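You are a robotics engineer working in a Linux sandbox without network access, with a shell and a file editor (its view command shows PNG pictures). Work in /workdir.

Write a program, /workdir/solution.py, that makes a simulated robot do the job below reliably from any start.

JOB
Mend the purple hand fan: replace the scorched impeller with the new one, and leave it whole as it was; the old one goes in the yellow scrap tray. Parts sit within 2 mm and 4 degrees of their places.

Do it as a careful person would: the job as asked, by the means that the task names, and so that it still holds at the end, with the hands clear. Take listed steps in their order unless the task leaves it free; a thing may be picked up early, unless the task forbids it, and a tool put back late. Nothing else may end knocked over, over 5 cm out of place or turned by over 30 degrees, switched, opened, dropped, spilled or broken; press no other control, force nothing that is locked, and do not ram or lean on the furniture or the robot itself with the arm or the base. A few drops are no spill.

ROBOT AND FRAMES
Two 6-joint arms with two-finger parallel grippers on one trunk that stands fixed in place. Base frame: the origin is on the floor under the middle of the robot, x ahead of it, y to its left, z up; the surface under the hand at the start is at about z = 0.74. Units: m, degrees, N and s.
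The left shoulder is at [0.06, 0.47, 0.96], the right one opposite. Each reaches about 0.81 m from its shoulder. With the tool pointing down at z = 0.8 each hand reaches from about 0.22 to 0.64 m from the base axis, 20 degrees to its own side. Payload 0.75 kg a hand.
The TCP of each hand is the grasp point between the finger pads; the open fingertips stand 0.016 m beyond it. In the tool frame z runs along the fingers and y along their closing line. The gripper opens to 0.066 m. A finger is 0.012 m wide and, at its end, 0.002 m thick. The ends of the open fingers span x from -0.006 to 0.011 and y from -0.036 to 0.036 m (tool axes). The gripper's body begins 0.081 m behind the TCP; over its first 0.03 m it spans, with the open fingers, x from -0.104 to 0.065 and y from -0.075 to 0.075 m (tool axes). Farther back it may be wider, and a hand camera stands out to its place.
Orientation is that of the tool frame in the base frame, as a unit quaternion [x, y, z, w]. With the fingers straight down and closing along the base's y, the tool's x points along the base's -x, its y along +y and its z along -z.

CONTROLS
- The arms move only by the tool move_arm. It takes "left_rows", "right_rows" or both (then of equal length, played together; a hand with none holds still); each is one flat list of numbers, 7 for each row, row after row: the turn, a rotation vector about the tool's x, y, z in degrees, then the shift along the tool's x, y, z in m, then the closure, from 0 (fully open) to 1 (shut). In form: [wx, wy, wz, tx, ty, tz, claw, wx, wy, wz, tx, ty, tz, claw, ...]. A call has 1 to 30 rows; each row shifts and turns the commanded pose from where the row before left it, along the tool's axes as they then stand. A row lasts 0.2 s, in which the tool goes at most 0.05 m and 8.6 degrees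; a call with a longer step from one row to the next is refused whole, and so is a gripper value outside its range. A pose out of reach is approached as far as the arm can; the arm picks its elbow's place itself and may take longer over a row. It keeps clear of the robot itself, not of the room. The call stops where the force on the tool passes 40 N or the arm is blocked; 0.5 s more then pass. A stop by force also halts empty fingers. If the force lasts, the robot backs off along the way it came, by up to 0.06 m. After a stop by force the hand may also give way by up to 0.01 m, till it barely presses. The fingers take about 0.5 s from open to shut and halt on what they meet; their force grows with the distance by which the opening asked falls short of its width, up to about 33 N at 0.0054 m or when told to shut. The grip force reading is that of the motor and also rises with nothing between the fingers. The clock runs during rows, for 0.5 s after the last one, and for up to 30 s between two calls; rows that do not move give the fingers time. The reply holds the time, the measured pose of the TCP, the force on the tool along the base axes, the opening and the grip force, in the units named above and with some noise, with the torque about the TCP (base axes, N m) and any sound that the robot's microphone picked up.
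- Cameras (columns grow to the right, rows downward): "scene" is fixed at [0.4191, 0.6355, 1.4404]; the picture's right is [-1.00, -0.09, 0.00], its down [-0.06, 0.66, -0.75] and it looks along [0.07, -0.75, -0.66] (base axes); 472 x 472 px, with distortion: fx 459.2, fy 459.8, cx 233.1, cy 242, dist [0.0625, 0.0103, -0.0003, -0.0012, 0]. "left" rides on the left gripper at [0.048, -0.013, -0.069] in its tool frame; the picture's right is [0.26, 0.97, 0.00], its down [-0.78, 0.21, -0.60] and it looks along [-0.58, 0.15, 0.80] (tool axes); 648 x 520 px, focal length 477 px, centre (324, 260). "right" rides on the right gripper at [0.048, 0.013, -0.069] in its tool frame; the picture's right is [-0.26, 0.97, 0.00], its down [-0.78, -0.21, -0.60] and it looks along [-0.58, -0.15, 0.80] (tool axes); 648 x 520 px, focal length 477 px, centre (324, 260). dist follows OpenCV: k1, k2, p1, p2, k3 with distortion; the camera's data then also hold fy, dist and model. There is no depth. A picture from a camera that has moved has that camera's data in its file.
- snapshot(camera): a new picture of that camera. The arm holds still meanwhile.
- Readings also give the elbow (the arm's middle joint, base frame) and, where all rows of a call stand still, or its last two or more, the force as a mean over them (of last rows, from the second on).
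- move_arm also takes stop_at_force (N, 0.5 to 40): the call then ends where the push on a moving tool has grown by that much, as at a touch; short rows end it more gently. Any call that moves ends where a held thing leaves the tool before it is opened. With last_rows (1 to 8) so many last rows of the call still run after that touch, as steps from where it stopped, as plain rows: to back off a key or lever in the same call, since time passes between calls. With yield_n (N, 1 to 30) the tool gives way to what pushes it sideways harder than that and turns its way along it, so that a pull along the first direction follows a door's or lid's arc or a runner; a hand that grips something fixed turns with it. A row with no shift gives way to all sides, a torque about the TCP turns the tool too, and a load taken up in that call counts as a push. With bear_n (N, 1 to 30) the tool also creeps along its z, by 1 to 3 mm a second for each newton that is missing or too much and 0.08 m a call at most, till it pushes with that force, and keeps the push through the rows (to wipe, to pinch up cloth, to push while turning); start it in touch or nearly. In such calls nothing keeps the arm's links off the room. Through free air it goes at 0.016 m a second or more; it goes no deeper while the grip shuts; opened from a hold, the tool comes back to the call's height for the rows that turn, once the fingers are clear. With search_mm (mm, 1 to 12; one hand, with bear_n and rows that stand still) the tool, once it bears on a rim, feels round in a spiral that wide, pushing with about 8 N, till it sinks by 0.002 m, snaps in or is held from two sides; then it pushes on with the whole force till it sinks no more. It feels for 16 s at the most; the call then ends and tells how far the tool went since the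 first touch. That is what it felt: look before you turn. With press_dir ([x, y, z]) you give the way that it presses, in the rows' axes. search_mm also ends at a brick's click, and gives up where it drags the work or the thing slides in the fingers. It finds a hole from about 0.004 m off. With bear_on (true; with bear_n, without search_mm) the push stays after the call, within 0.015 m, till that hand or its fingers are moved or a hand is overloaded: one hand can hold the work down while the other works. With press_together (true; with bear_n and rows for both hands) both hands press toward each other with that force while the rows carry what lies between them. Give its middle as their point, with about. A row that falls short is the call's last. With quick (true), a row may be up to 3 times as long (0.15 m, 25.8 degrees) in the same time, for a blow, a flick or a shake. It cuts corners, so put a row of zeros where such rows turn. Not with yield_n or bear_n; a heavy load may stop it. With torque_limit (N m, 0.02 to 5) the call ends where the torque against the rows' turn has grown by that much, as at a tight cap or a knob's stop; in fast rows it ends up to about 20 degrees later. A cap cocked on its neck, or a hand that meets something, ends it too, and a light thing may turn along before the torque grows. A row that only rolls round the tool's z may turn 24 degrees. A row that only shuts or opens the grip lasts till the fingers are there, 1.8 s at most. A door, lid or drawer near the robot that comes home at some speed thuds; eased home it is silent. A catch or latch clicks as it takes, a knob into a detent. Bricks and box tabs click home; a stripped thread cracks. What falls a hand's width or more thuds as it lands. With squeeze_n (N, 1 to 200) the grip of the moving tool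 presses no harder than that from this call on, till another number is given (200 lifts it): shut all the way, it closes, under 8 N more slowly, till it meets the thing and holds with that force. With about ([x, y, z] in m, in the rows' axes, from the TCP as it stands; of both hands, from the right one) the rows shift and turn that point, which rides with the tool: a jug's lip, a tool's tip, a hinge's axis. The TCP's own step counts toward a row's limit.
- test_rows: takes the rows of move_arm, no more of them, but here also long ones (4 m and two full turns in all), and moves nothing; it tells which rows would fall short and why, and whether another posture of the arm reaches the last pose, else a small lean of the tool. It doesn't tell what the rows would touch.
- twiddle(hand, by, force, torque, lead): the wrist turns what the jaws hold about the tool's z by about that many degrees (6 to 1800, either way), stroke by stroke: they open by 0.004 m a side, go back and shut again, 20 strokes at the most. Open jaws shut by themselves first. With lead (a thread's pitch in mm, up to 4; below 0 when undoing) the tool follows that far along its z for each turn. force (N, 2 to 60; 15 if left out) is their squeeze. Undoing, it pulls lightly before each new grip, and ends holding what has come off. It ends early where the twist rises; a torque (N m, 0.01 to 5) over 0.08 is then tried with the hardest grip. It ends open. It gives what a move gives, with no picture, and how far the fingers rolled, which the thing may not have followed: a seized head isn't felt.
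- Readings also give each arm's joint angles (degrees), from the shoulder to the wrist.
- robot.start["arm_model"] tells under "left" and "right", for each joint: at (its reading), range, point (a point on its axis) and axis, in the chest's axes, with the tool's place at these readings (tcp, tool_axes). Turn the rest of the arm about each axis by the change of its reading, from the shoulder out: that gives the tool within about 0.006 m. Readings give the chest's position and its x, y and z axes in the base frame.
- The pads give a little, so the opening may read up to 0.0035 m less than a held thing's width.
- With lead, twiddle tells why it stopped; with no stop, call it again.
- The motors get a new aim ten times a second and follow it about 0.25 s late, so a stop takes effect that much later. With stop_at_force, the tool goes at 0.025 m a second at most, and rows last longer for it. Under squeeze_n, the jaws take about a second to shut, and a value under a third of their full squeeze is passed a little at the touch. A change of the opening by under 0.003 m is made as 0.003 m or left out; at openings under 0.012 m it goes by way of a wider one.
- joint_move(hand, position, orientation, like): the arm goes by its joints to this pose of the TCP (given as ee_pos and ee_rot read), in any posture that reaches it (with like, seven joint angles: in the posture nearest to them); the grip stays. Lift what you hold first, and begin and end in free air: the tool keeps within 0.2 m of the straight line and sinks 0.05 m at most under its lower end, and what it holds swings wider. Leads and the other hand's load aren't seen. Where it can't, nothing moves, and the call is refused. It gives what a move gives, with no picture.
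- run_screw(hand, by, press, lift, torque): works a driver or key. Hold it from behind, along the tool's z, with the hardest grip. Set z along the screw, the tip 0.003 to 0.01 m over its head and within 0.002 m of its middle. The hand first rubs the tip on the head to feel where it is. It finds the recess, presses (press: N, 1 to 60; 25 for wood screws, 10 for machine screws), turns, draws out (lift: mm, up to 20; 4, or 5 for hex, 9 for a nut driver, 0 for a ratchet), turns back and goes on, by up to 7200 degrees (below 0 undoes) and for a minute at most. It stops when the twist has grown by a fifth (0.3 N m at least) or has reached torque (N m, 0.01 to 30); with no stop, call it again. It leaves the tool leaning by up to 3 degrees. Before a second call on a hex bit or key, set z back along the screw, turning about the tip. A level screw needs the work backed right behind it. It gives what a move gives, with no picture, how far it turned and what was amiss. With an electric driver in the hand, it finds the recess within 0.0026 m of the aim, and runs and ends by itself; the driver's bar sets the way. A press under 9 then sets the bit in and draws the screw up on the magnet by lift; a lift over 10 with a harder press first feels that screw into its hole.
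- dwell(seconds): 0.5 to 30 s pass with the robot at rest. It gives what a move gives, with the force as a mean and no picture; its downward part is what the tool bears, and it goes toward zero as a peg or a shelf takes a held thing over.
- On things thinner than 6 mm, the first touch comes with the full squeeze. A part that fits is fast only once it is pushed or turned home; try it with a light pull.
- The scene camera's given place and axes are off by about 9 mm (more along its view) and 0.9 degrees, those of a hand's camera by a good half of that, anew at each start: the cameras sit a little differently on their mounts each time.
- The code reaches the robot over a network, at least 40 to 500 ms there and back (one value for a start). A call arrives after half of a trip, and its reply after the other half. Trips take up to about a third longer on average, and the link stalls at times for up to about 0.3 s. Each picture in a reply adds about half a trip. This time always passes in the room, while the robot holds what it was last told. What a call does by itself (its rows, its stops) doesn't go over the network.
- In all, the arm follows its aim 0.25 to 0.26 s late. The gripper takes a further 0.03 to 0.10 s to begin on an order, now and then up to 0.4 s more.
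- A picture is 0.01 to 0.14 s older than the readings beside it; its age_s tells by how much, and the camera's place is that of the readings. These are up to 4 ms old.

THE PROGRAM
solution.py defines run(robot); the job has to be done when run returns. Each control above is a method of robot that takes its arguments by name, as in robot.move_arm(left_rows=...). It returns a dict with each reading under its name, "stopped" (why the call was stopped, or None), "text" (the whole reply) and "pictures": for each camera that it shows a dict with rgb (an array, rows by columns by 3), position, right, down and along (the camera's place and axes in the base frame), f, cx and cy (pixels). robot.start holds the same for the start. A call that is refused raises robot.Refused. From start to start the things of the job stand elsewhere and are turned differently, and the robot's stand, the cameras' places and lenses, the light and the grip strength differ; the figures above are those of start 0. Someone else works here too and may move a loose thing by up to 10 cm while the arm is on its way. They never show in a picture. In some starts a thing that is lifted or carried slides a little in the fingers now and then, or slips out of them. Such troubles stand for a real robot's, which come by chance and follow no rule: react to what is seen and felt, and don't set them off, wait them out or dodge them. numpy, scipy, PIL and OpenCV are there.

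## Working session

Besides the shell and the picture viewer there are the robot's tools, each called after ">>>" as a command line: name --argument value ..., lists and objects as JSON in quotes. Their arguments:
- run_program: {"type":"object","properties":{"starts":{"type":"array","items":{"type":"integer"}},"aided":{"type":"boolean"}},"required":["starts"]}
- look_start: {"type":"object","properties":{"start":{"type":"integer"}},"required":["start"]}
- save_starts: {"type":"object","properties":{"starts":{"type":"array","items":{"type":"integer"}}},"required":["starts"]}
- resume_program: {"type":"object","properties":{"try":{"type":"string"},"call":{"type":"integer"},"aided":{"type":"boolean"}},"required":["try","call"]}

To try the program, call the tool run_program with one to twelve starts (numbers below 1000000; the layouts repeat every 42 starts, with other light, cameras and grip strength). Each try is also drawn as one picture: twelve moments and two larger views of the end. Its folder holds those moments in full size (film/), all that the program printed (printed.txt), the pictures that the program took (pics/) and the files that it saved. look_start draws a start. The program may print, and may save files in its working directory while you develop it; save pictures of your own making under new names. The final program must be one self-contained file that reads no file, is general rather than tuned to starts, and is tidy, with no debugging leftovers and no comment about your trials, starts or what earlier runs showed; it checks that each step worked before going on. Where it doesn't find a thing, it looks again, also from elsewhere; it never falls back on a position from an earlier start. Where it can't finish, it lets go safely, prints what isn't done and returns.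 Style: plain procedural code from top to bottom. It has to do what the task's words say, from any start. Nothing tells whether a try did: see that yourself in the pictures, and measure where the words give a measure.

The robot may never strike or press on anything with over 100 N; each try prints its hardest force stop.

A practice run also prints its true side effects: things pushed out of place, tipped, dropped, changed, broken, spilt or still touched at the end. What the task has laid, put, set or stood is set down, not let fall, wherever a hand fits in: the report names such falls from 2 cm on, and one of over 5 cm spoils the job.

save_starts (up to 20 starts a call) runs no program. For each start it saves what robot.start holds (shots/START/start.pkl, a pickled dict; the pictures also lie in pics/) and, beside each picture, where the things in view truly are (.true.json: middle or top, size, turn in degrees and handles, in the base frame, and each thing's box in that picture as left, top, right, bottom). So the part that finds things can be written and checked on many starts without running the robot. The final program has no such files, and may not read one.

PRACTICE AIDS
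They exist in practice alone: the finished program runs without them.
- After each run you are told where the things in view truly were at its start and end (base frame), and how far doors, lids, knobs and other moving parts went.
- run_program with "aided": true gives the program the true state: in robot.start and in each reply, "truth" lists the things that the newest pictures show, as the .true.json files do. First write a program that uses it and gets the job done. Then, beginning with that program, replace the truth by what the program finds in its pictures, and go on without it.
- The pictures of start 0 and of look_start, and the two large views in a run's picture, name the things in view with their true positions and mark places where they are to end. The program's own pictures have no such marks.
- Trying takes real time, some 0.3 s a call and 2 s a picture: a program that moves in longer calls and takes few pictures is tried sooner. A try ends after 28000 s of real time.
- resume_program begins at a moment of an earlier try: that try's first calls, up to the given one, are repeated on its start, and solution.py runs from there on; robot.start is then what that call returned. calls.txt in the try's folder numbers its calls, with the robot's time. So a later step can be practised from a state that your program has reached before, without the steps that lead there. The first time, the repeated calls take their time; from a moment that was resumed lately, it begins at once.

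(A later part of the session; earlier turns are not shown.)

>>> run_program --starts '[92,93,94,95,96,97]' --aided true

```text
start 92: the program ran to its end; ended at 481 s after 308 calls; force stops 0; side effects: none; picture: runs/027_start92/film.png
truly, at the start (base frame, m): air duct middle [0.355, 0.095, 0.792], turned -90.0 degrees; new impeller middle [0.465, 0.181, 0.747], turned -47.0 degrees; rear cup middle [0.355, 0.095, 0.796], turned -90.0 degrees; yellow scrap tray top [0.47, -0.055, 0.744], turned -90.0 degrees; rejected hand fan middle [0.355, 0.038, 0.768], turned -90.0 degrees; yellow scrap tray middle [0.47, -0.055, 0.752], turned -90.0 degrees; hand fan leaflet middle [0.669, 0.022, 0.873], turned -90.0 degrees; guide pillar middle [0.46, -0.377, 0.766], turned -90.0 degrees; guide pillar middle [0.46, -0.422, 0.766], turned -90.0 degrees
truly, at the end (base frame, m): air duct middle [0.356, 0.095, 0.792], turned -90.0 degrees; new impeller middle [0.356, 0.095, 0.791], turned -36.0 degrees; rear cup middle [0.356, 0.095, 0.796], turned -91.0 degrees; scorched impeller middle [0.481, -0.058, 0.751], turned -96.0 degrees; yellow scrap tray top [0.467, -0.053, 0.744], turned -90.0 degrees; guide pillar middle [0.46, -0.377, 0.766], turned -90.0 degrees; guide pillar middle [0.46, -0.422, 0.766], turned -90.0 degrees; guide pillar middle [0.46, -0.467, 0.766], turned -90.0 degrees; pillar block middle [0.46, -0.445, 0.748], turned -90.0 degrees; guide pillar middle [0.46, -0.512, 0.766], turned -90.0 degrees; core insert middle [0.545, -0.43, 0.756], turned -90.0 degrees; rejected hand fan middle [0.356, 0.038, 0.768], turned -90.0 degrees; core insert middle [0.545, -0.505, 0.756], turned -90.0 degrees; yellow scrap tray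 middle [0.467, -0.053, 0.752], turned -90.0 degrees
Trouble: the old impeller does not come to rest in the tray
The fan is mended and the scorched impeller lies in the tray.

start 93: the program ran to its end; ended at 489 s after 299 calls; force stops 0; side effects: none; picture: runs/027_start93/film.png
truly, at the start (base frame, m): air duct middle [0.455, 0.045, 0.792], turned -90.0 degrees; new impeller middle [0.358, -0.166, 0.747], turned -164.0 degrees; rear cup middle [0.455, 0.045, 0.796], turned -90.0 degrees; scorched impeller middle [0.455, 0.045, 0.791], turned -90.0 degrees; yellow scrap tray top [0.344, 0.02, 0.744], turned -9.0 degrees; yellow scrap tray middle [0.344, 0.02, 0.752], turned -9.0 degrees; rejected hand fan middle [0.455, -0.012, 0.768], turned -90.0 degrees; hand fan leaflet middle [0.675, -0.088, 0.873], turned -111.0 degrees
truly, at the end (base frame, m): air duct middle [0.455, 0.044, 0.792], turned -92.0 degrees; new impeller middle [0.455, 0.044, 0.791], turned -143.0 degrees; rear cup middle [0.455, 0.044, 0.796], turned -89.0 degrees; scorched impeller middle [0.344, 0.02, 0.751], turned -134.0 degrees; yellow scrap tray top [0.345, 0.019, 0.744], turned -9.0 degrees; guide pillar middle [0.56, -0.427, 0.766], turned -90.0 degrees; guide pillar middle [0.56, -0.472, 0.766], turned -90.0 degrees; guide pillar middle [0.56, -0.517, 0.766], turned -90.0 degrees; pillar block middle [0.56, -0.495, 0.748], turned -90.0 degrees; yellow scrap tray middle [0.345, 0.019, 0.752], turned -9.0 degrees
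The fan is mended and the scorched impeller lies in the tray.

start 94: the program ran to its end; ended at 475 s after 336 calls; force stops 0; side effects: none; picture: runs/027_start94/film.png
truly, at the start (base frame, m): air duct middle [0.455, 0.045, 0.792], turned -90.0 degrees; new impeller middle [0.349, -0.3, 0.747], turned 94.0 degrees; rear cup middle [0.455, 0.045, 0.796], turned -90.0 degrees; scorched impeller middle [0.455, 0.045, 0.791], turned -90.0 degrees; yellow scrap tray top [0.57, -0.105, 0.744], turned -90.0 degrees; rejected hand fan middle [0.455, -0.012, 0.768], turned -90.0 degrees; yellow scrap tray middle [0.57, -0.105, 0.752], turned -90.0 degrees
truly, at the end (base frame, m): air duct middle [0.455, 0.044, 0.792], turned -90.0 degrees; new impeller middle [0.455, 0.044, 0.791], turned 117.0 degrees; rear cup middle [0.455, 0.044, 0.796], turned -90.0 degrees; scorched impeller middle [0.579, -0.105, 0.751], turned -153.0 degrees; yellow scrap tray top [0.571, -0.104, 0.744], turned -90.0 degrees; guide pillar middle [0.56, -0.428, 0.766], turned -90.0 degrees; guide pillar middle [0.56, -0.473, 0.766], turned -90.0 degrees; guide pillar middle [0.56, -0.518, 0.766], turned -90.0 degrees; pillar block middle [0.56, -0.495, 0.748], turned -90.0 degrees
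The fan is mended and the scorched impeller lies in the tray.

start 95: the program ran to its end; ended at 486 s after 283 calls; force stops 0; side effects: none; picture: runs/027_start95/film.png
truly, at the start (base frame, m): air duct middle [0.405, 0.145, 0.792], turned -90.0 degrees; new impeller middle [0.237, 0.1, 0.747], turned 102.0 degrees; rear cup middle [0.405, 0.145, 0.796], turned -90.0 degrees; scorched impeller middle [0.405, 0.145, 0.791], turned -90.0 degrees; yellow scrap tray top [0.52, -0.005, 0.744], turned -90.0 degrees; rejected hand fan middle [0.405, 0.088, 0.768], turned -90.0 degrees; yellow scrap tray middle [0.52, -0.005, 0.752], turned -90.0 degrees; guide pillar middle [0.51, -0.328, 0.766], turned -90.0 degrees; hand fan leaflet middle [0.687, 0.075, 0.873], turned -90.0 degrees; guide pillar middle [0.51, -0.373, 0.766], turned -90.0 degrees; pillar block middle [0.51, -0.395, 0.748], turned -90.0 degrees; guide pillar middle [0.51, -0.418, 0.766], turned -90.0 degrees
truly, at the end (base frame, m): air duct middle [0.405, 0.146, 0.792], turned -91.0 degrees; new impeller middle [0.405, 0.146, 0.791], turned 167.0 degrees; rear cup middle [0.405, 0.146, 0.796], turned -91.0 degrees; scorched impeller middle [0.524, -0.004, 0.751], turned -91.0 degrees; yellow scrap tray top [0.521, -0.006, 0.744], turned -90.0 degrees; guide pillar middle [0.51, -0.373, 0.766], turned -90.0 degrees; guide pillar middle [0.51, -0.328, 0.766], turned -90.0 degrees; guide pillar middle [0.51, -0.418, 0.766], turned -90.0 degrees; pillar block middle [0.51, -0.395, 0.748], turned -90.0 degrees; guide pillar middle [0.51, -0.463, 0.766], turned -90.0 degrees; rejected hand fan middle [0.405, 0.089, 0.768], turned -90.0 degrees; core insert middle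 [0.595, -0.38, 0.756], turned -90.0 degrees; core insert middle [0.595, -0.455, 0.756], turned -90.0 degrees
Trouble: the new impeller is not where it was
The fan is mended and the scorched impeller lies in the tray.

start 96: the program ran to its end; ended at 376 s after 268 calls; force stops 0; side effects: none; picture: runs/027_start96/film.png
truly, at the start (base frame, m): air duct middle [0.405, 0.095, 0.792], turned -90.0 degrees; new impeller middle [0.284, 0.1, 0.747], turned 73.0 degrees; rear cup middle [0.405, 0.095, 0.796], turned -90.0 degrees; scorched impeller middle [0.405, 0.095, 0.791], turned -90.0 degrees; yellow scrap tray top [0.301, -0.096, 0.744], turned -93.0 degrees; rejected hand fan middle [0.405, 0.038, 0.768], turned -90.0 degrees; yellow scrap tray middle [0.301, -0.096, 0.752], turned -93.0 degrees
truly, at the end (base frame, m): air duct middle [0.406, 0.095, 0.792], turned -87.0 degrees; new impeller middle [0.405, 0.095, 0.791], turned 63.0 degrees; rear cup middle [0.405, 0.095, 0.796], turned -90.0 degrees; scorched impeller middle [0.302, -0.095, 0.751], turned -82.0 degrees; yellow scrap tray top [0.302, -0.095, 0.744], turned -93.0 degrees; guide pillar middle [0.51, -0.377, 0.766], turned -90.0 degrees; guide pillar middle [0.51, -0.422, 0.766], turned -90.0 degrees; guide pillar middle [0.51, -0.467, 0.766], turned -90.0 degrees; pillar block middle [0.51, -0.445, 0.748], turned -90.0 degrees; guide pillar middle [0.51, -0.512, 0.766], turned -90.0 degrees; yellow scrap tray middle [0.302, -0.095, 0.752], turned -93.0 degrees; core insert middle [0.595, -0.43, 0.756], turned -90.0 degrees; rejected hand fan middle [0.406, 0.038, 0.768], turned -90.0 degrees; core insert middle [0.595, -0.505, 0.756], turned -90.0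 degrees
The fan is mended and the scorched impeller lies in the tray.

start 97: the program ran to its end; ended at 366 s after 279 calls; force stops 0; side effects: none; picture: runs/027_start97/film.png
truly, at the start (base frame, m): air duct middle [0.355, 0.095, 0.792], turned -90.0 degrees; new impeller middle [0.243, 0.004, 0.747], turned 104.0 degrees; rear cup middle [0.355, 0.095, 0.796], turned -90.0 degrees; scorched impeller middle [0.355, 0.095, 0.791], turned -90.0 degrees; yellow scrap tray top [0.47, -0.055, 0.744], turned -90.0 degrees; rejected hand fan middle [0.355, 0.038, 0.768], turned -90.0 degrees; yellow scrap tray middle [0.47, -0.055, 0.752], turned -90.0 degrees
truly, at the end (base frame, m): air duct middle [0.355, 0.095, 0.792], turned -90.0 degrees; new impeller middle [0.356, 0.095, 0.791], turned -142.0 degrees; rear cup middle [0.356, 0.095, 0.796], turned -90.0 degrees; scorched impeller middle [0.483, -0.055, 0.751], turned -98.0 degrees; yellow scrap tray top [0.47, -0.053, 0.744], turned -90.0 degrees; guide pillar middle [0.46, -0.378, 0.766], turned -90.0 degrees; guide pillar middle [0.46, -0.423, 0.766], turned -90.0 degrees; guide pillar middle [0.46, -0.468, 0.766], turned -90.0 degrees; pillar block middle [0.46, -0.445, 0.748], turned -90.0 degrees; guide pillar middle [0.46, -0.513, 0.766], turned -90.0 degrees; core insert middle [0.545, -0.43, 0.756], turned -90.0 degrees; core insert middle [0.545, -0.505, 0.756], turned -90.0 degrees; rejected hand fan middle [0.355, 0.038, 0.768], turned -90.0 degrees; yellow scrap tray middle [0.47, -0.053, 0.752], turned -90.0 degrees
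The fan is mended and the scorched impeller lies in the tray.
```

```bash
cd /workdir && for s in 92 93 94 95 96 97; do echo -n "$s: "; awk '/turn_true/{f=1} /^\* put_on  duct/{f=0} f||/INJECTED/' runs/027_start$s/notes.txt | grep -oE "INJECTED twist [-0-9.]+|new\([^)]*\)|\* grasp" | tr '\n' ' '; echo; done; n=$(grep -n "come to rest" runs/027_start92/notes.txt | head -1 | cut -d: -f1); sed -n "$((n-22)),$((n))p" runs/027_start92/notes.txt | cut -c1-140; echo; grep -E "duct\(|match_thing.*duct|sight_held|anchor_fixture \[" runs/027_start96/notes.txt | cut -c1-130
```

```text
92: INJECTED twist 24.0 * grasp new(355 95 44 y61 t0) * grasp new(355 95 44 y54 t0) 
93: INJECTED twist -10.0 * grasp new(455 46 44 y-52 t0) 
94: INJECTED twist 14.0 * grasp new(455 45 44 y207 t0) 
95: INJECTED twist 6.0 * grasp new(406 145 44 y257 t0) 
96: INJECTED twist -19.0 * grasp new(405 95 44 y153 t0) 
97: INJECTED twist -19.0 * grasp new(355 95 44 y-53 t0) * grasp new(355 95 44 y-52 t0) 
    > l c114 t190 tip [339.8  46.  102. ] F [-4.7  6.6  0.5]  w34.9   
    # s22 c115 old(338 43 92 y-6 t15)
    = match_thing s22 tray [477.2 -57.2  -1.9] y88.7 t0.5 0.96
  = sight_held True in hand [ 4.   0.  18.4]; world [339.3  46.7  99.6] y-6.0 t14.3
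  * lay_in_tray  left 
    > l c116 t193 tip [485.5 -57.1  63.7] F [-6.1  8.3  2.1]  w34.9   
    > l c117 t194 tip [487.2 -56.6  45.5] F [-2.6  3.5  1.9]  w34.9   
    # s23 c118 old(482 -59 35 y8 t19)
    > l c119 t196 tip [482.6 -53.1  34.7] F [  6.7 -10.8  -3.6]  w34.9   
    > l c120 t197 tip [483.7 -52.1  42.6] F [  6.9 -10.   -3.5]  w34.9   
    * lower left  
      > l c121 t199 tip [481.6 -49.1  29.3] F [ 0.1 -1.   2.6]  w34.9   
      > l c122 t201 tip [481.2 -52.   21.1] F [-5.9  8.9  2.6]  w34.9   
      > l c123 t203 tip [481.8 -49.7  12.5] F [-1.1  2.5  2.4]  w34.9   
      > l c124 t205 tip [482.3 -52.1  14.1] F [ 4.6 -4.1 -2. ]  w34.9   
      > l c125 t206 tip [481.7 -52.8  14. ] F [-2.8  1.5 -0.4]  w34.9   
      > l c126 t208 tip [483.2 -52.9  12.5] F [1.3 0.2 2.2]  w34.9   
      > l c127 t210 tip [482.2 -51.4   6.4] F [-2.3  2.5  5.1]  w34.9   
      > l c128 t211 tip [483.4 -53.2   6.3] F [-6.8  8.1  4. ]  w34.9   
      > l c129 t213 tip [484.5 -54.7   6.5] F [ 4.2 -6.1  0.8]  w34.9   
      > l c130 t215 tip [484.  -54.8   6.3] F [ 6.7 -8.5  1.5]  w34.9   
    = lower None
    !! Trouble the old impeller does not come to rest in the tray

  # s1 c3 cup(405 95 42 y0 t0) duct(405 95 39 y0 t0) old(405 95 44 y0 t0) new(284 100 0 y163 t0) fan(405 38 6 y0 t0) tray(301 -96 
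  = anchor_fixture [406.7  97.2   0. ] y-0.4 t0.0
      # s9 c36 cup(404 95 42 y0 t0) duct(404 95 39 y0 t0) old(404 95 44 y0 t0)
    # s11 c49 cup(405 94 77 y0 t0) duct(405 95 39 y0 t0) old(405 95 44 y0 t0) fan(405 38 6 y0 t0)
    = sight_held True in hand [ 5.4  0.1 24.2]; world [406.   96.5  76.1] y-0.4 t0.5
    = sight_held True in hand [ 5.4  0.1 24.2]; world [510.2 161.6  30.6] y10.6 t0.5
    # s13 c64 cup(509 160 0 y10 t0) duct(405 94 39 y0 t0) old(405 94 44 y0 t0) fan(405 37 6 y0 t0)
    # s16 c78 duct(406 93 69 y0 t0)
    = sight_held True in hand [ 8.2 -0.  27.2]; world [406.7  95.2  69. ] y-0.2 t0.6
    # s17 c81 duct(330 189 32 y-1 t0)
    = sight_held True in hand [ 8.1 -0.  27.2]; world [331.2 191.6  32.8] y-1.0 t0.6
    # s18 c91 duct(329 186 0 y-2 t0)
    = match_thing s18 duct [330.7 188.2   0.2] y-1.0 t0.5 0.83
    = sight_held True in hand [ 2.1  0.  17.2]; world [406.7  96.3  61.4] y-0.7 t0.6
  = sight_held True in hand [ 2.   0.1 17.2]; world [245.3  68.1 100.9] y-41.7 t14.3
      = sight_held True in hand [ 3.9  0.  18.7]; world [288.4 104.5  22. ] y11.8 t1.8
    = sight_held True in hand [ 4.2 -0.  18.4]; world [407.3  97.6  66.1] y-19.4 t0.3
    = sight_held True in hand [ 4.1  0.  18.4]; world [406.   96.9  57.1] y-19.9 t0.3
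      = match_thing s35 duct [330.8 187.2   0.3] y-2.0 t0.4 0.87
        = match_thing s36 duct [330.7 187.7   0.1] y-2.0 t0.5 0.86
        = match_thing s37 duct [330.9 187.8  -0.1] y-2.0 t0.5 0.88
      # s38 c201 duct(328 187 20 y-2 t0)
      = sight_held True in hand [ 9.7  0.  25.8]; world [329.4 188.8  20.4] y-2.1 t0.1
    # s39 c204 duct(405 96 68 y1 t0)
    = sight_held True in hand [ 9.8  0.  25.8]; world [406.3  98.   68.7] y-0.1 t0.1
    # s40 c206 duct(403 96 61 y0 t1)
    = sight_held True in hand [ 9.7  0.  25.8]; world [404.5  97.6  61.6] y-0.3 t0.8
  # s41 c219 duct(406 95 39 y0 t0) new(406 95 44 y153 t0) fan(406 38 6 y0 t0)
      = sight_held True in hand [ 3.6  0.1 22.1]; world [507.4 162.2  16.8] y9.8 t0.2
    = sight_held True in hand [ 3.6  0.1 22.1]; world [407.1  99.1  76.1] y-0.6 t0.5
    = sight_held True in hand [ 3.6  0.1 22.1]; world [406.8  98.3  68.4] y-0.3 t0.1
  # s50 c267 cup(405 95 42 y0 t0) duct(406 95 39 y3 t0) new(405 95 44 y153 t0)
```

```bash
cd /workdir; ls; ls runs | tail -20; wc -l src/*.py; cat build.sh
```

```text
P.pkl
Q.pkl
Vimp.pkl
X.pkl
__pycache__
ba.py
bi.py
bi2.py
blob.py
build.sh
dev.py
e1.py
e2.py
e3.py
e4.py
e5.py
ed.py
fing_ba.py
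kin.py
mont.py
pics
plot.py
pr.sh
runs
shots
sl.py
sm.py
solution.py
src
start0
t1.py
t10.py
t11.py
t12.py
t13.py
t14.py
t15.py
t16.py
t17.py
t18.py
t19.py
t2.py
t20.py
t21.py
t22.py
t23.py
t24.py
t25.py
t26.py
t27.py
t3.py
t4.py
t5.py
t6.py
t7.py
t8.py
t9.py
v
vw.py
x1.py
x2.py
x3.py
x4.py
x5.py
x_blob.py
x_common.py
x_dev.py
x_inj.py
x_tw.py
025_start94
025_start98
025_start99
026_start31
026_start32
026_start33
026_start34
026_start35
026_start36
026_start37
026_start38
026_start39
026_start40
026_start41
027_start92
027_start93
027_start94
027_start95
027_start96
027_start97
   86 src/a_geom.py
  142 src/b_arm.py
  179 src/c_vision.py
  129 src/d_shapes.py
  124 src/e_look.py
  193 src/f_find.py
  184 src/g_move.py
  151 src/h_survey.py
  121 src/i_plan.py
  268 src/j_handle.py
  173 src/k_steps.py
 1750 total
#!/bin/bash
cd /workdir; cat src/[a-y]_*.py "$@" > solution.py; python3 -m py_compile solution.py
```

```bash
cd /workdir; cat src/g_move.py src/j_handle.py
```

```text
# ---------------------------------------------------------------- moving among the things

def grip_pose(place, heading, lean, roll=0.0):
    """The tool's pose with the middle of the fingertips at the place."""
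    return tool_pose(place, heading, lean, roll) @ frame([-0.0031, 0, -0.016])


def true_pose(arm):
    return nudged(arm['read'], arm['bias'])


def as_read(arm, pose):
    return nudged(pose, -arm['bias'])


def azimuth_of(arm, place):
    return np.arctan2(place[1] - arm['points'][0][1], place[0] - arm['points'][0][0])


def span(arm, place):
    return length((place - arm['points'][0])[:2])


def nearer_arm(job, place):
    return min(job['left'], job['right'], key=lambda arm: span(arm, place))


def hand_points(opening):
    """Points on the outside of the fingers, the crossbar, the motor, the camera and the wrist, in the tool's axes."""
    slices = ((16, -2, 8, 2.5), (6, -6, 10, 7), (-4, -9, 12, 11),
              (-14, -13, 14, 15), (-34, -19, 19, 24), (-55, -25, 24, 33))
    points = [[x, side * (opening / MM / 2 + y), z] for z, back, front, thick in slices
              for x in (back, front) for y in (0, thick) for side in (-1, 1)]
    points += [[x, y, z] for x in (-28, 0, 28) for y in range(-75, 76, 25) for z in (-81, -110)]
    points += [[x, y, z] for x in (-104, -80, -55) for y in (-25, 0, 25) for z in (-81, -110, -140)]
    points += [[x, y, z] for x, z in ((45, -62), (65, -75)) for y in (-25, 0, 25)]
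    points += [[x, y, z] for x in (-35, 0, 35) for y in (-35, 0, 35) for z in (-140, -170, -200, -230)]
    return np.array(points) * MM


def obstacles(job, skip=None):
    """Upright prisms (pose, radius or half sizes, top): the robot's stand, the fixture, the fan and loose things."""
    fixture = job['fixture']
    found = [(frame([-0.32, 0, TABLE]), (500, 1000), 95), (fixture, 37, 14), (fixture, 31, 43), (fixture, 4, 55)]
    found += [(fixture @ frame([0, y * MM, 0]), size, top)
              for y, size, top in ((-89, (20, 56), 47), (-56, (40, 96), 6), (-56, (12, 118), 7), (-130, (28, 9), 36))]
    found += [(fixture, thing['radius'], thing['seat'] + thing['height']) for thing in map(THINGS.get, job['fitted'])]
    return found + [(pose, THINGS[name]['radius'], THINGS[name]['height'])
                    for name, pose in job['places'].items() if name != skip]


def gaps(points, prism):
    """How far (mm) the points lie beside a prism and above its top."""
    pose, size, top = prism
    flat = carry(inverse(upright(pose[:3, 3], yaw_of(pose))), points)[..., :2] / MM
    if np.isscalar(size):
        beside = np.linalg.norm(flat, axis=-1) - size
    else:
        beside = np.linalg.norm(np.maximum(np.abs(flat) - size, 0), axis=-1)
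    return beside, (points[..., 2] - TABLE) / MM - top


def distance_between(points, others):
    """The least distance (mm, up to 50) of each set of points from the others."""
    return cKDTree(others).query(points, distance_upper_bound=0.05)[0].min(-1).clip(0, 0.05) / MM


def strains(job, arm, poses, opening, prisms):
    """How awkward each pose of the tool is: 0 with room to spare, infinite where it collides or lies out of reach."""
    poses = np.reshape(poses, (-1, 4, 4))
    ease = np.min([ease_of(arm, as_read(arm, raised(poses, height))) for height in (0, 0.07)], axis=0) / DEG
    near, room = ease > 1.5, np.zeros(len(poses))
    points = hand_points(opening) @ poses[near, :3, :3].transpose(0, 2, 1) + poses[near, None, :3, 3]
    room[near] = np.min([np.maximum(*gaps(points, prism)).min(1) for prism in prisms], axis=0)
    if arm is job['left'] and job['right']['pushing']:
        other_hand = carry(true_pose(job['right']), hand_points(0))
        room[near] = np.minimum(room[near], distance_between(points, other_hand) - 15)
    return np.where(room > 4, np.maximum(15 - room, 0) + 2 * np.maximum(8 - ease, 0), np.inf)


def ranked(job, arm, options, opening, prisms):
    """Sorts options (cost, pose of the tool, choice) by cost plus strain as (cost, choice); the last one is None."""
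    costs = strains(job, arm, [pose for _, pose, _ in options], opening, prisms) + [cost for cost, _, _ in options]
    return [(costs[k], options[k][2]) for k in np.argsort(costs) if costs[k] < np.inf] + [(np.inf, None)]


def cheapest(options, extra, limit=60):
    """Of options (cost, choice) the best with extra(choice) added, trying no more than so many of them."""
    best = (np.inf, None)
    for cost, choice in sorted(options, key=lambda option: option[0])[:limit]:
        if cost < best[0] - 1:
            best = min(best, (cost + extra(choice), choice), key=lambda option: option[0])
    return best


def slipped(arm):
    return arm['held'] is not None and arm['opening'] < (THINGS[arm['held']['name']]['width'] - 10) * MM


def check_move(arm, played):
    if slipped(arm):
        raise Trouble('the %s slipped out of the fingers' % arm['held']['name'])
    if not played:
        raise Trouble('the %s arm was stopped: %s' % (arm['hand'], arm['reply']['stopped'] or 'out of reach'))


def glide(arm, goal, stride=0.04):
    """Moves straight to a true pose, by so much a row."""
    check_move(arm, follow(arm, between(arm['read'], as_read(arm, goal), stride)))


def miss_of(arm, goal):
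    return difference(goal, true_pose(arm))


def arrived(arm, goal, tolerance):
    miss = miss_of(arm, goal)
    return length(miss[:2]) < tolerance and abs(miss[2]) < 1.5 * tolerance and length(miss[3:]) < 1.5 * DEG


def settle(arm, goal, tolerance):
    """Repeats small moves till the readings agree with the goal."""
    for _ in range(5):
        if not arrived(arm, goal, tolerance):
            glide(arm, nudged(true_pose(arm), miss_of(arm, goal) * 0.8), 0.01)


def travel(job, arm, goal):
    """Takes the tool to a true pose, passing above whatever lies on the way."""
    start, points, prisms = true_pose(arm), hand_points(arm['opening']), obstacles(job)
    if arm['held']:
        foot = ring(THINGS[arm['held']['name']]['radius'], 0, 0, 16)[:, :3]
        points = np.vstack([points, carry(arm['held']['pose'], np.vstack([foot, foot / 2]))])
    level = 0.0
    for pose in between(start, goal, 0.008):
        outside = carry(pose, points)
        lowest = (outside[:, 2].min() - TABLE) / MM
        for prism in prisms:
            beside, above = gaps(outside, prism)
            lowest = min(lowest, above[beside < 12].min(initial=np.inf))
        level = max(level, pose[2, 3] + (12 - lowest) * MM)
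    if level > start[2, 3] + 2 * MM:
        glide(arm, raised(start, level - start[2, 3]), 0.012)
    glide(arm, raised(goal, max(level - goal[2, 3], 0)), 0.025 if arm['held'] else 0.04)
    if level > goal[2, 3] + MM:
        glide(arm, goal, 0.012)


def lower(arm, goal, heights):
    """Goes down by these heights above the goal (mm) till something bears the hand. Gives that height, or None."""
    free, last = None, -miss_of(arm, goal)[2] / MM
    for height in heights:
        glide(arm, raised(goal, height * MM), max((last - height) / 4, 1) * MM)
        last, force = -miss_of(arm, goal)[2] / MM, arm['force'][2]
        free = np.clip(force, 2, 4) if free is None else free
        if force > free + 3.5 or (last > height + 3 and force > free + 1.5):
            return last
    return None


def go_home(job, arm):
    home = tool_pose([0.28, 0.36 * arm['side'], 1.0])
    if job['fixture'] is None:
        glide(arm, home)
    elif not arrived(arm, home, 0.02):
        travel(job, arm, home)


def release_fan(job):
    """Takes the right hand off the handle, if it is holding the fan down."""
    arm = job['right']
    if arm['pushing']:
        push(arm, 0.0)
        glide(arm, raised(true_pose(arm), 0.04), 0.008)
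        go_home(job, arm)
        set_opening(arm, OPEN)


def make_way(job, arm):
    """Takes the other hand away from the table."""
    release_fan(job)
    go_home(job, arm['other'])


# ---------------------------------------------------------------- handling the parts

def sight_part(job, arm, name):
    """Looks at a part under the hand, on the fan or on the table, and gives its pose."""
    view = look(arm)
    if name in job['fitted']:
        result = sight_fan(job, view, play=0.3 if name in job['tight'] else 1.0)
        if not result['good']:
            raise Trouble('the %s is not seen on the fan' % name)
        return seat_of(job, name) @ nudged(np.eye(4), result['offset'])
    last = job['places'][name]
    pose, share = match_thing(view, name, upright([*last[:2, 3], TABLE], yaw_of(last)), 0.02)
    if share < 0.55:
        raise Trouble('the %s is not where it was' % name)
    job['places'][name] = pose
    return pose


def grasp(job, name, arm, heading, lean):
    """Brings the open fingers over a part, centres them by sight, goes down and shuts them."""
    thing = THINGS[name]
    hover = thing['height'] - thing['grip'] + 10
    set_opening(arm, thing['opening'] * MM)
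    pose = seat_of(job, name) if name in job['fitted'] else job['places'][name]
    travel(job, arm, raised(grip_on(name, pose, heading, lean), (hover + 12) * MM))
    for _ in range(4):
        pose = sight_part(job, arm, name)
        grip = grip_on(name, pose, heading, lean)
        if arrived(arm, raised(grip, hover * MM), 3 * MM):
            break
        glide(arm, raised(grip, hover * MM), 0.006)
    settle(arm, raised(grip, hover * MM), 1.3 * MM)
    if lower(arm, grip, [hover - 14, (hover - 14) / 2, 0.5]) is not None and miss_of(arm, grip)[2] < -3 * MM:
        raise Trouble('the fingers are stopped on the way down to the %s' % name)
    settle(arm, grip, 1.6 * MM)
    set_opening(arm, 0, squeeze_n=thing['squeeze'])
    if abs(arm['opening'] / MM - thing['width']) > 4.5:
        raise Trouble('the fingers did not close on the %s' % name)
    arm['held'] = {'name': name, 'pose': inverse(true_pose(arm)) @ pose}


def check_held(arm):
    """Looks at the part in the hand and gives the view."""
    view = look(arm)
    if not sight_held(view):
        raise Trouble('the %s does not sit well in the fingers' % arm['held']['name'])
    return view


def pick_up(job, name, arm, heading, lean):
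    """Lifts a part off the table."""
    make_way(job, arm)
    grasp(job, name, arm, heading, lean)
    del job['places'][name]
    glide(arm, raised(true_pose(arm), 0.02), 0.004)
    check_held(arm)


def let_go(arm, opening=None):
    """Eases off, opens the fingers and draws them straight up."""
    thing, arm['held'] = THINGS[arm['held']['name']], None
    start = true_pose(arm)
    send(arm, [arm['read']])
    set_opening(arm, opening or thing['opening'] * MM)
    glide(arm, raised(start, (thing['height'] - thing['grip'] + 20) * MM), 0.004)


def touch_down(arm, pose, heights, tolerance):
    """Lowers the held part towards a pose till it rests. Tells whether it does so at about the right height."""
    height = lower(arm, pose @ inverse(arm['held']['pose']), [*heights, *np.arange(7, -13, -2.5)])
    if height is not None and height > 7 and sight_held(look(arm)):
        height = ((true_pose(arm) @ arm['held']['pose'])[2, 3] - pose[2, 3]) / MM
    return height is not None and height < tolerance


def set_down(job, arm, pose):
    """Stands the held part on the table."""
    name = arm['held']['name']
    if pose is None:
        raise Trouble('there is no free place for the %s' % name)
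    travel(job, arm, raised(pose @ inverse(arm['held']['pose']), 0.032))
    sight_held(look(arm))
    if not touch_down(arm, pose, [22, 13], 9):
        job['bare'][np.linalg.norm(GRID - pose[:3, 3], axis=2) < 0.05] = 0
        raise Trouble('the %s does not come to rest on the table' % name)
    job['places'][name] = upright(pose[:3, 3], yaw_of(pose))
    let_go(arm)
    sight_part(job, arm, name)


def park(job, arm):
    """Stands the held part on a free spot near the fan."""
    set_down(job, arm, free_spots(job, arm, arm['held']['name'], arm['held']['pose'], arm)[0][1])


def hold_fan(job):
    """Presses the handle down with the shut right hand, so that tight parts can be pulled off the head."""
    arm, pose = job['right'], holding_pose(job)
    make_way(job, arm)
    set_opening(arm, 0, squeeze_n=20)
    travel(job, arm, raised(pose, 0.03))
    settle(arm, raised(pose, 0.024), 2.5 * MM)
    if lower(arm, pose, np.arange(13, -28, -2.5)) is None:
        raise Trouble('the right hand does not feel the handle')
    touch = true_pose(arm)
    for force in (8, 12, 16, 20):
        if arm['force'][2] < 17:
            check_move(arm, push(arm, force))
    if arm['force'][2] < 12 or length(miss_of(arm, touch)[:3]) > 0.008:
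        raise Trouble('the right hand does not bear on the handle')


def head_height(job):
    """How high (mm) the uppermost part or the motor's shaft stands."""
    return max([51] + [THINGS[name]['seat'] + THINGS[name]['height'] for name in job['fitted']])


def pull_off(job, name):
    """Takes the uppermost part off the head."""
    arm = job['left']
    if name in job['tight'] and not job['right']['pushing']:
        hold_fan(job)
    grasp(job, name, arm, HEADING, LEAN)
    start = true_pose(arm)
    for _ in range(12):
        risen = -miss_of(arm, start)[2]
        if 'pop' in arm['heard']:
            job['tight'].discard(name)
            arm['heard'] = ''
        if name not in job['tight'] or risen > 0.008 or arm['force'][2] < -25:
            break
        glide(arm, raised(start, risen + 0.003), 0.0015)
    if name in job['tight']:
        glide(arm, start, 0.002)
        let_go(arm)
        release_fan(job)
        raise Trouble('the %s does not come off' % name)
    glide(arm, raised(start, 0.01), 0.002)
    job['fitted'].pop()
    glide(arm, raised(start, (head_height(job) + 10 - THINGS[name]['seat']) * MM), 0.003)
    if not sight_fan(job, check_held(arm))['good']:
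        raise Trouble('the fan is not seen in its fixture')


def insert(job, name):
    """Lowers the held part on to its seat, aligning it by sight."""
    arm, thing = job['left'], THINGS[name]

    def goal_at(yaw):
        return seat_of(job, name) @ upright([0, 0, 0], yaw) @ inverse(arm['held']['pose'])

    yaws, heading = np.arange(thing['folds']) * 2 * np.pi / thing['folds'], heading_in(arm['held']['pose'])
    options = [(abs(wrapped(yaw + heading - HEADING)) / (6 * DEG), goal_at(yaw), yaw) for yaw in yaws]
    _, best = ranked(job, arm, options, arm['opening'], obstacles(job)[:1])[0]
    if best is None:
        raise Trouble('the %s cannot be seated with this grip' % name)
    above = head_height(job) + 10 - thing['seat']
    travel(job, arm, raised(goal_at(best), (above + 4) * MM))
    for _ in range(4):
        for height in (above - 4, thing['entry']):
            if not sight_fan(job, check_held(arm), (2, 1), 15)['good']:
                raise Trouble('the head is not seen under the %s' % name)
            goal = goal_at(best)
            glide(arm, raised(goal, height * MM), 0.003)
            settle(arm, raised(goal, height * MM), (1.0 if height == thing['entry'] else 2.0) * MM)
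        height = lower(arm, goal, [thing['entry'] - 4, *np.arange(2, -7, -2)])
        if height is not None and height > 3:
            glide(arm, raised(goal, (height - 3) * MM), 0.001)
            height = -miss_of(arm, goal)[2] / MM
        if height is not None and height <= 3:
            return
        glide(arm, raised(goal, above * MM), 0.003)
    raise Trouble('the %s does not go on' % name)


def press_home(arm):
    """Pushes straight down, harder and harder, till the part under the hand snaps in, and eases off again."""
    start = true_pose(arm)
    for force in range(4, 32, 3):
        if 'snap' in arm['heard'] or arm['force'][2] > 29 or miss_of(arm, start)[2] > 0.005 or not push(arm, force):
            break
    push(arm, 0.0)


def press_top(job, name):
    """Presses on the middle of a part that lies loose on its seat."""
    arm = job['left']
    top = grip_pose(carry(seat_of(job, name), UP * THINGS[name]['height'] * MM), HEADING, LEAN)
    set_opening(arm, 0, squeeze_n=20)
    travel(job, arm, raised(top, 0.02))
    settle(arm, raised(top, 0.012), MM)
    if lower(arm, top, np.arange(6, -7, -2)) is not None:
        press_home(arm)
    glide(arm, raised(top, 0.02), 0.004)
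    set_opening(arm, OPEN)


def offset_on_head(job, name):
    """Looks for a part on top of the head. Gives how far it is shifted and turned from its seat, or None."""
    arm = job['left']
    travel(job, arm, raised(grip_on(name, seat_of(job, name), HEADING, LEAN), (THINGS[name]['height'] + 15) * MM))
    view, period = look(arm), 2 * np.pi / THINGS[name]['folds']
    for twist in (0, -period / 4, period / 4, period / 2):
        job['twists'][name] = twist
        result = sight_fan(job, view, play=2.0)
        if result['good'] and result['share'][2] > 0.6:
            job['twists'][name] = result['offset'][5]
            return result['offset']
    del job['twists'][name]
    return None


def sits_well(job, name):
    """Looks whether the uppermost part is in its place on the head."""
    offset = offset_on_head(job, name)
    return offset is not None and length(offset[:3]) < 1.8 * MM and length(offset[3:5]) < 3 * DEG


def turn_true(job, name):
    """Turns a seated impeller on its shaft till its blades stand in line with its place."""
    arm, period = job['left'], 2 * np.pi / THINGS[name]['folds']
    for _ in range(4):
        if abs(wrapped(job['twists'][name], period)) < 2.5 * DEG:
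            return
        grasp(job, name, arm, HEADING, LEAN)
        seat, back = seat_of(job, name), upright([0, 0, 0], -wrapped(job['twists'][name], period))
        glide(arm, seat @ back @ inverse(seat) @ true_pose(arm))
        let_go(arm)
        if not sits_well(job, name):
            raise Trouble('the %s is not seen in its place' % name)
    if abs(wrapped(job['twists'][name], period)) > 3.5 * DEG:
        raise Trouble('the %s stays turned on its shaft' % name)


def sight_tray(job, arm):
    """Looks at the walls of the tray from just above it. Gives how far it lies from where it was noted."""
    view, tray = look(arm), job['places']['tray']
    result = fit_shape(view, shape_of('tray', 'table'), inverse(camera_of(view)), tray, [8, 8, 2, 0.5, 0.5, 2],
                       (50, 35, 20, 12, 8), held_solids(arm))
    if result['total'][0] > 10 and result['share'][0] < 0.4:
        raise Trouble('the tray is not where it was')
    shift = frame([*result['x'][:2] * (result['share'][0] > 0.6), 0])
    job['places']['tray'] = shift @ tray
    return shift


def lay_in_tray(job, arm, pose):
    """Lowers the held old impeller into the tray."""
    travel(job, arm, raised(pose, 0.04))
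    pose = sight_tray(job, arm) @ pose
    settle(arm, raised(pose, 0.032), 2 * MM)
    if not touch_down(arm, pose @ arm['held']['pose'], [24, 15], 13):
        raise Trouble('the old impeller does not come to rest in the tray')
    job['places']['old impeller'] = upright([*carry(pose, arm['held']['pose'][:3, 3])[:2], TABLE])
    let_go(arm, 0.042)
    set_opening(arm, OPEN)


def seen_in_tray(job, arm):
    """Looks whether the old impeller lies in the tray."""
    view, tray = locate(job, 'tray', arm), job['places']['tray']
    pixels = np.argwhere(coloured(view, 'brown'))[:, ::-1]
    points = carry(inverse(tray), on_level(view, pixels, tray[2, 3] - TABLE + 0.014))
    inside = (np.abs(points[:, :2]) < [0.051, 0.036]).all(1)
    scale = view['f'] * MM / length(camera_of(view)[:3, 3] - tray[:3, 3])
    return inside.sum() / scale ** 2 > 150
```

```bash
cd /workdir; cat src/k_steps.py
```

```text
# ---------------------------------------------------------------- the steps of the job

def holder_of(job, name):
    return next((arm for arm in (job['left'], job['right']) if arm['held'] and arm['held']['name'] == name), None)


def take_off(job, name):
    """Takes a part off the head and stands it on the table."""
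    if name in job['fitted']:
        pull_off(job, name)
    if holder_of(job, name):
        park(job, job['left'])
    else:
        locate(job, name)


def scrap(job, name):
    """Takes the old impeller off the shaft and lays it in the tray, by way of the table where the tray is far."""
    if name in job['fitted']:
        pull_off(job, name)
    release_fan(job)
    arm = holder_of(job, name)
    for _ in range(4):
        if holder_of(job, name) is None:
            if seen_in_tray(job, arm):
                job['places'].pop(name, None)
                return
            locate(job, name)
            _, grip = scrap_grip(job, job['places'][name], {})
            if grip is None:
                raise Trouble('neither hand can take the old impeller to the tray')
            pick_up(job, name, *grip)
        arm, tray, pose = holder_of(job, name), job['places']['tray'][:3, 3], None
        if span(arm, tray) < 0.72 or arm is nearer_arm(job, tray):
            sight_held(locate(job, 'tray', arm))
            _, pose = tray_place(job, arm, arm['held']['pose'])
        if pose is not None:
            lay_in_tray(job, arm, pose)
        else:
            spots, known = free_spots(job, arm, name, arm['held']['pose'], nearer_arm(job, tray)), {}
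            set_down(job, arm, cheapest(spots, lambda spot: min(scrap_grip(job, spot, known)[0], 100), 20)[1])
            arm = None
    raise Trouble('the old impeller is not seen in the tray')


def fetch(job, name):
    """Takes a part from the table into the left hand, after bringing it nearer where it lies awkwardly."""
    for patience in (20, 35, 60):
        locate(job, name)
        cost, grip = fitting_grip(job, name, job['places'][name])
        relay = relay_grip(job, name, job['places'][name]) if cost > patience else None
        if relay is None:
            break
        pick_up(job, name, *relay)
        spots = free_spots(job, relay[0], name, relay[0]['held']['pose'], job['left'])
        set_down(job, relay[0], cheapest(spots, lambda pose: min(fitting_grip(job, name, pose)[0], 100))[1])
    if grip is None or relay is not None:
        raise Trouble('the %s is out of reach' % name)
    pick_up(job, name, *grip)


def put_on(job, name):
    """Puts a part on the head and presses it home, unless it is the duct, which only rests there."""
    arm = job['left']
    if name in job['fitted']:
        if sits_well(job, name) and (name == 'duct' or name in job['tight']):
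            return
        if name in job['tight']:
            raise Trouble('the %s is not seen in its place' % name)
        pull_off(job, name)
    else:
        if holder_of(job, name):
            park(job, holder_of(job, name))
        fetch(job, name)
    arm['heard'] = ''
    insert(job, name)
    job['fitted'].append(name)
    if name != 'duct':
        press_home(arm)
    let_go(arm)
    if name != 'duct' and 'snap' not in arm['heard']:
        press_top(job, name)
    if 'snap' in arm['heard']:
        job['tight'].add(name)
    if not sits_well(job, name) or (name != 'duct' and name not in job['tight']):
        raise Trouble('the %s does not sit in its place' % name)
    if THINGS[name]['spins']:
        turn_true(job, name)


def free_hand(job, arm, name):
    """Ends a hand's push, lets go of a part that is lost or on the fan, and lifts the hand clear."""
    if arm['pushing']:
        push(arm, 0.0)
    pose = true_pose(arm)
    if slipped(arm) and name not in job['fitted']:
        last = pose @ arm['held']['pose']
        job['places'][name] = upright([*last[:2, 3], TABLE], yaw_of(last))
    if slipped(arm) or name in job['fitted']:
        arm['held'] = None
    if not arm['held'] and arm is job['left'] and name in THINGS:
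        set_opening(arm, max(THINGS[name]['opening'] * MM, arm['opening']))
    if pose[2, 3] < TABLE + 0.11:
        glide(arm, raised(pose, TABLE + 0.11 - pose[2, 3]), 0.006)
    if not arm['held']:
        set_opening(arm, OPEN)


def recover(job, name):
    """After a step went wrong: frees the hands, and looks whether a part lost near the head has fallen back on it."""
    free_hand(job, job['left'], name)
    release_fan(job)
    free_hand(job, job['right'], name)
    if name in job['places'] and length((job['places'][name] - job['fixture'])[:2, 3]) < 0.05:
        make_way(job, job['left'])
        if offset_on_head(dict(job, fitted=job['fitted'] + [name]), name) is not None:
            job['fitted'].append(name)
            del job['places'][name]


def attempt(job, step, name):
    """Does a step, beginning it anew where it goes wrong. Tells whether it got done."""
    for tried in range(6):
        try:
            if tried:
                recover(job, name)
            step(job, name)
            return True
        except (Trouble, job['robot'].Refused, np.linalg.LinAlgError) as trouble:
            print('Trouble:', trouble)
    return False


def withdraw(job, name):
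    """Sets down whatever is held and takes both hands clear."""
    if job['fixture'] is not None:
        release_fan(job)
        for arm in (job['left'], job['right']):
            if arm['held']:
                park(job, arm)
    for arm in (job['left'], job['right']):
        go_home(job, arm)


STEPS = [(lambda job, name: survey(job), 'table', 'survey the table'),
         (take_off, 'cup', 'take off the rear cup'),
         (take_off, 'duct', 'take off the air duct'),
         (scrap, 'old impeller', 'put the scorched impeller in the tray'),
         (put_on, 'new impeller', 'fit the new impeller'),
         (put_on, 'duct', 'put back the air duct'),
         (put_on, 'cup', 'put back the rear cup')]


def run(robot):
    left, right = make_arm(robot, 'left'), make_arm(robot, 'right')
    left['other'], right['other'] = right, left
    job = {'robot': robot, 'left': left, 'right': right,
           'fixture': None,                                 # the pose of the fixture in which the fan lies
           'body': np.eye(4),                               # the fan's pose in it
           'fitted': ['old impeller', 'duct', 'cup'],       # the parts on the head, from the bottom up
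           'tight': {'old impeller', 'cup'},                # those that are snapped in
           'twists': {},                                    # how far they were seen to be turned from their seats
           'places': {}}                                    # the poses of the loose things on the table
    for done, (step, name, _) in enumerate(STEPS):
        if not attempt(job, step, name):
            print('Not done:', '; '.join(words for _, _, words in STEPS[done:]))
            attempt(job, recover, name)
            break
    else:
        print('The fan is mended and the scorched impeller lies in the tray.')
    attempt(job, withdraw, name)
```

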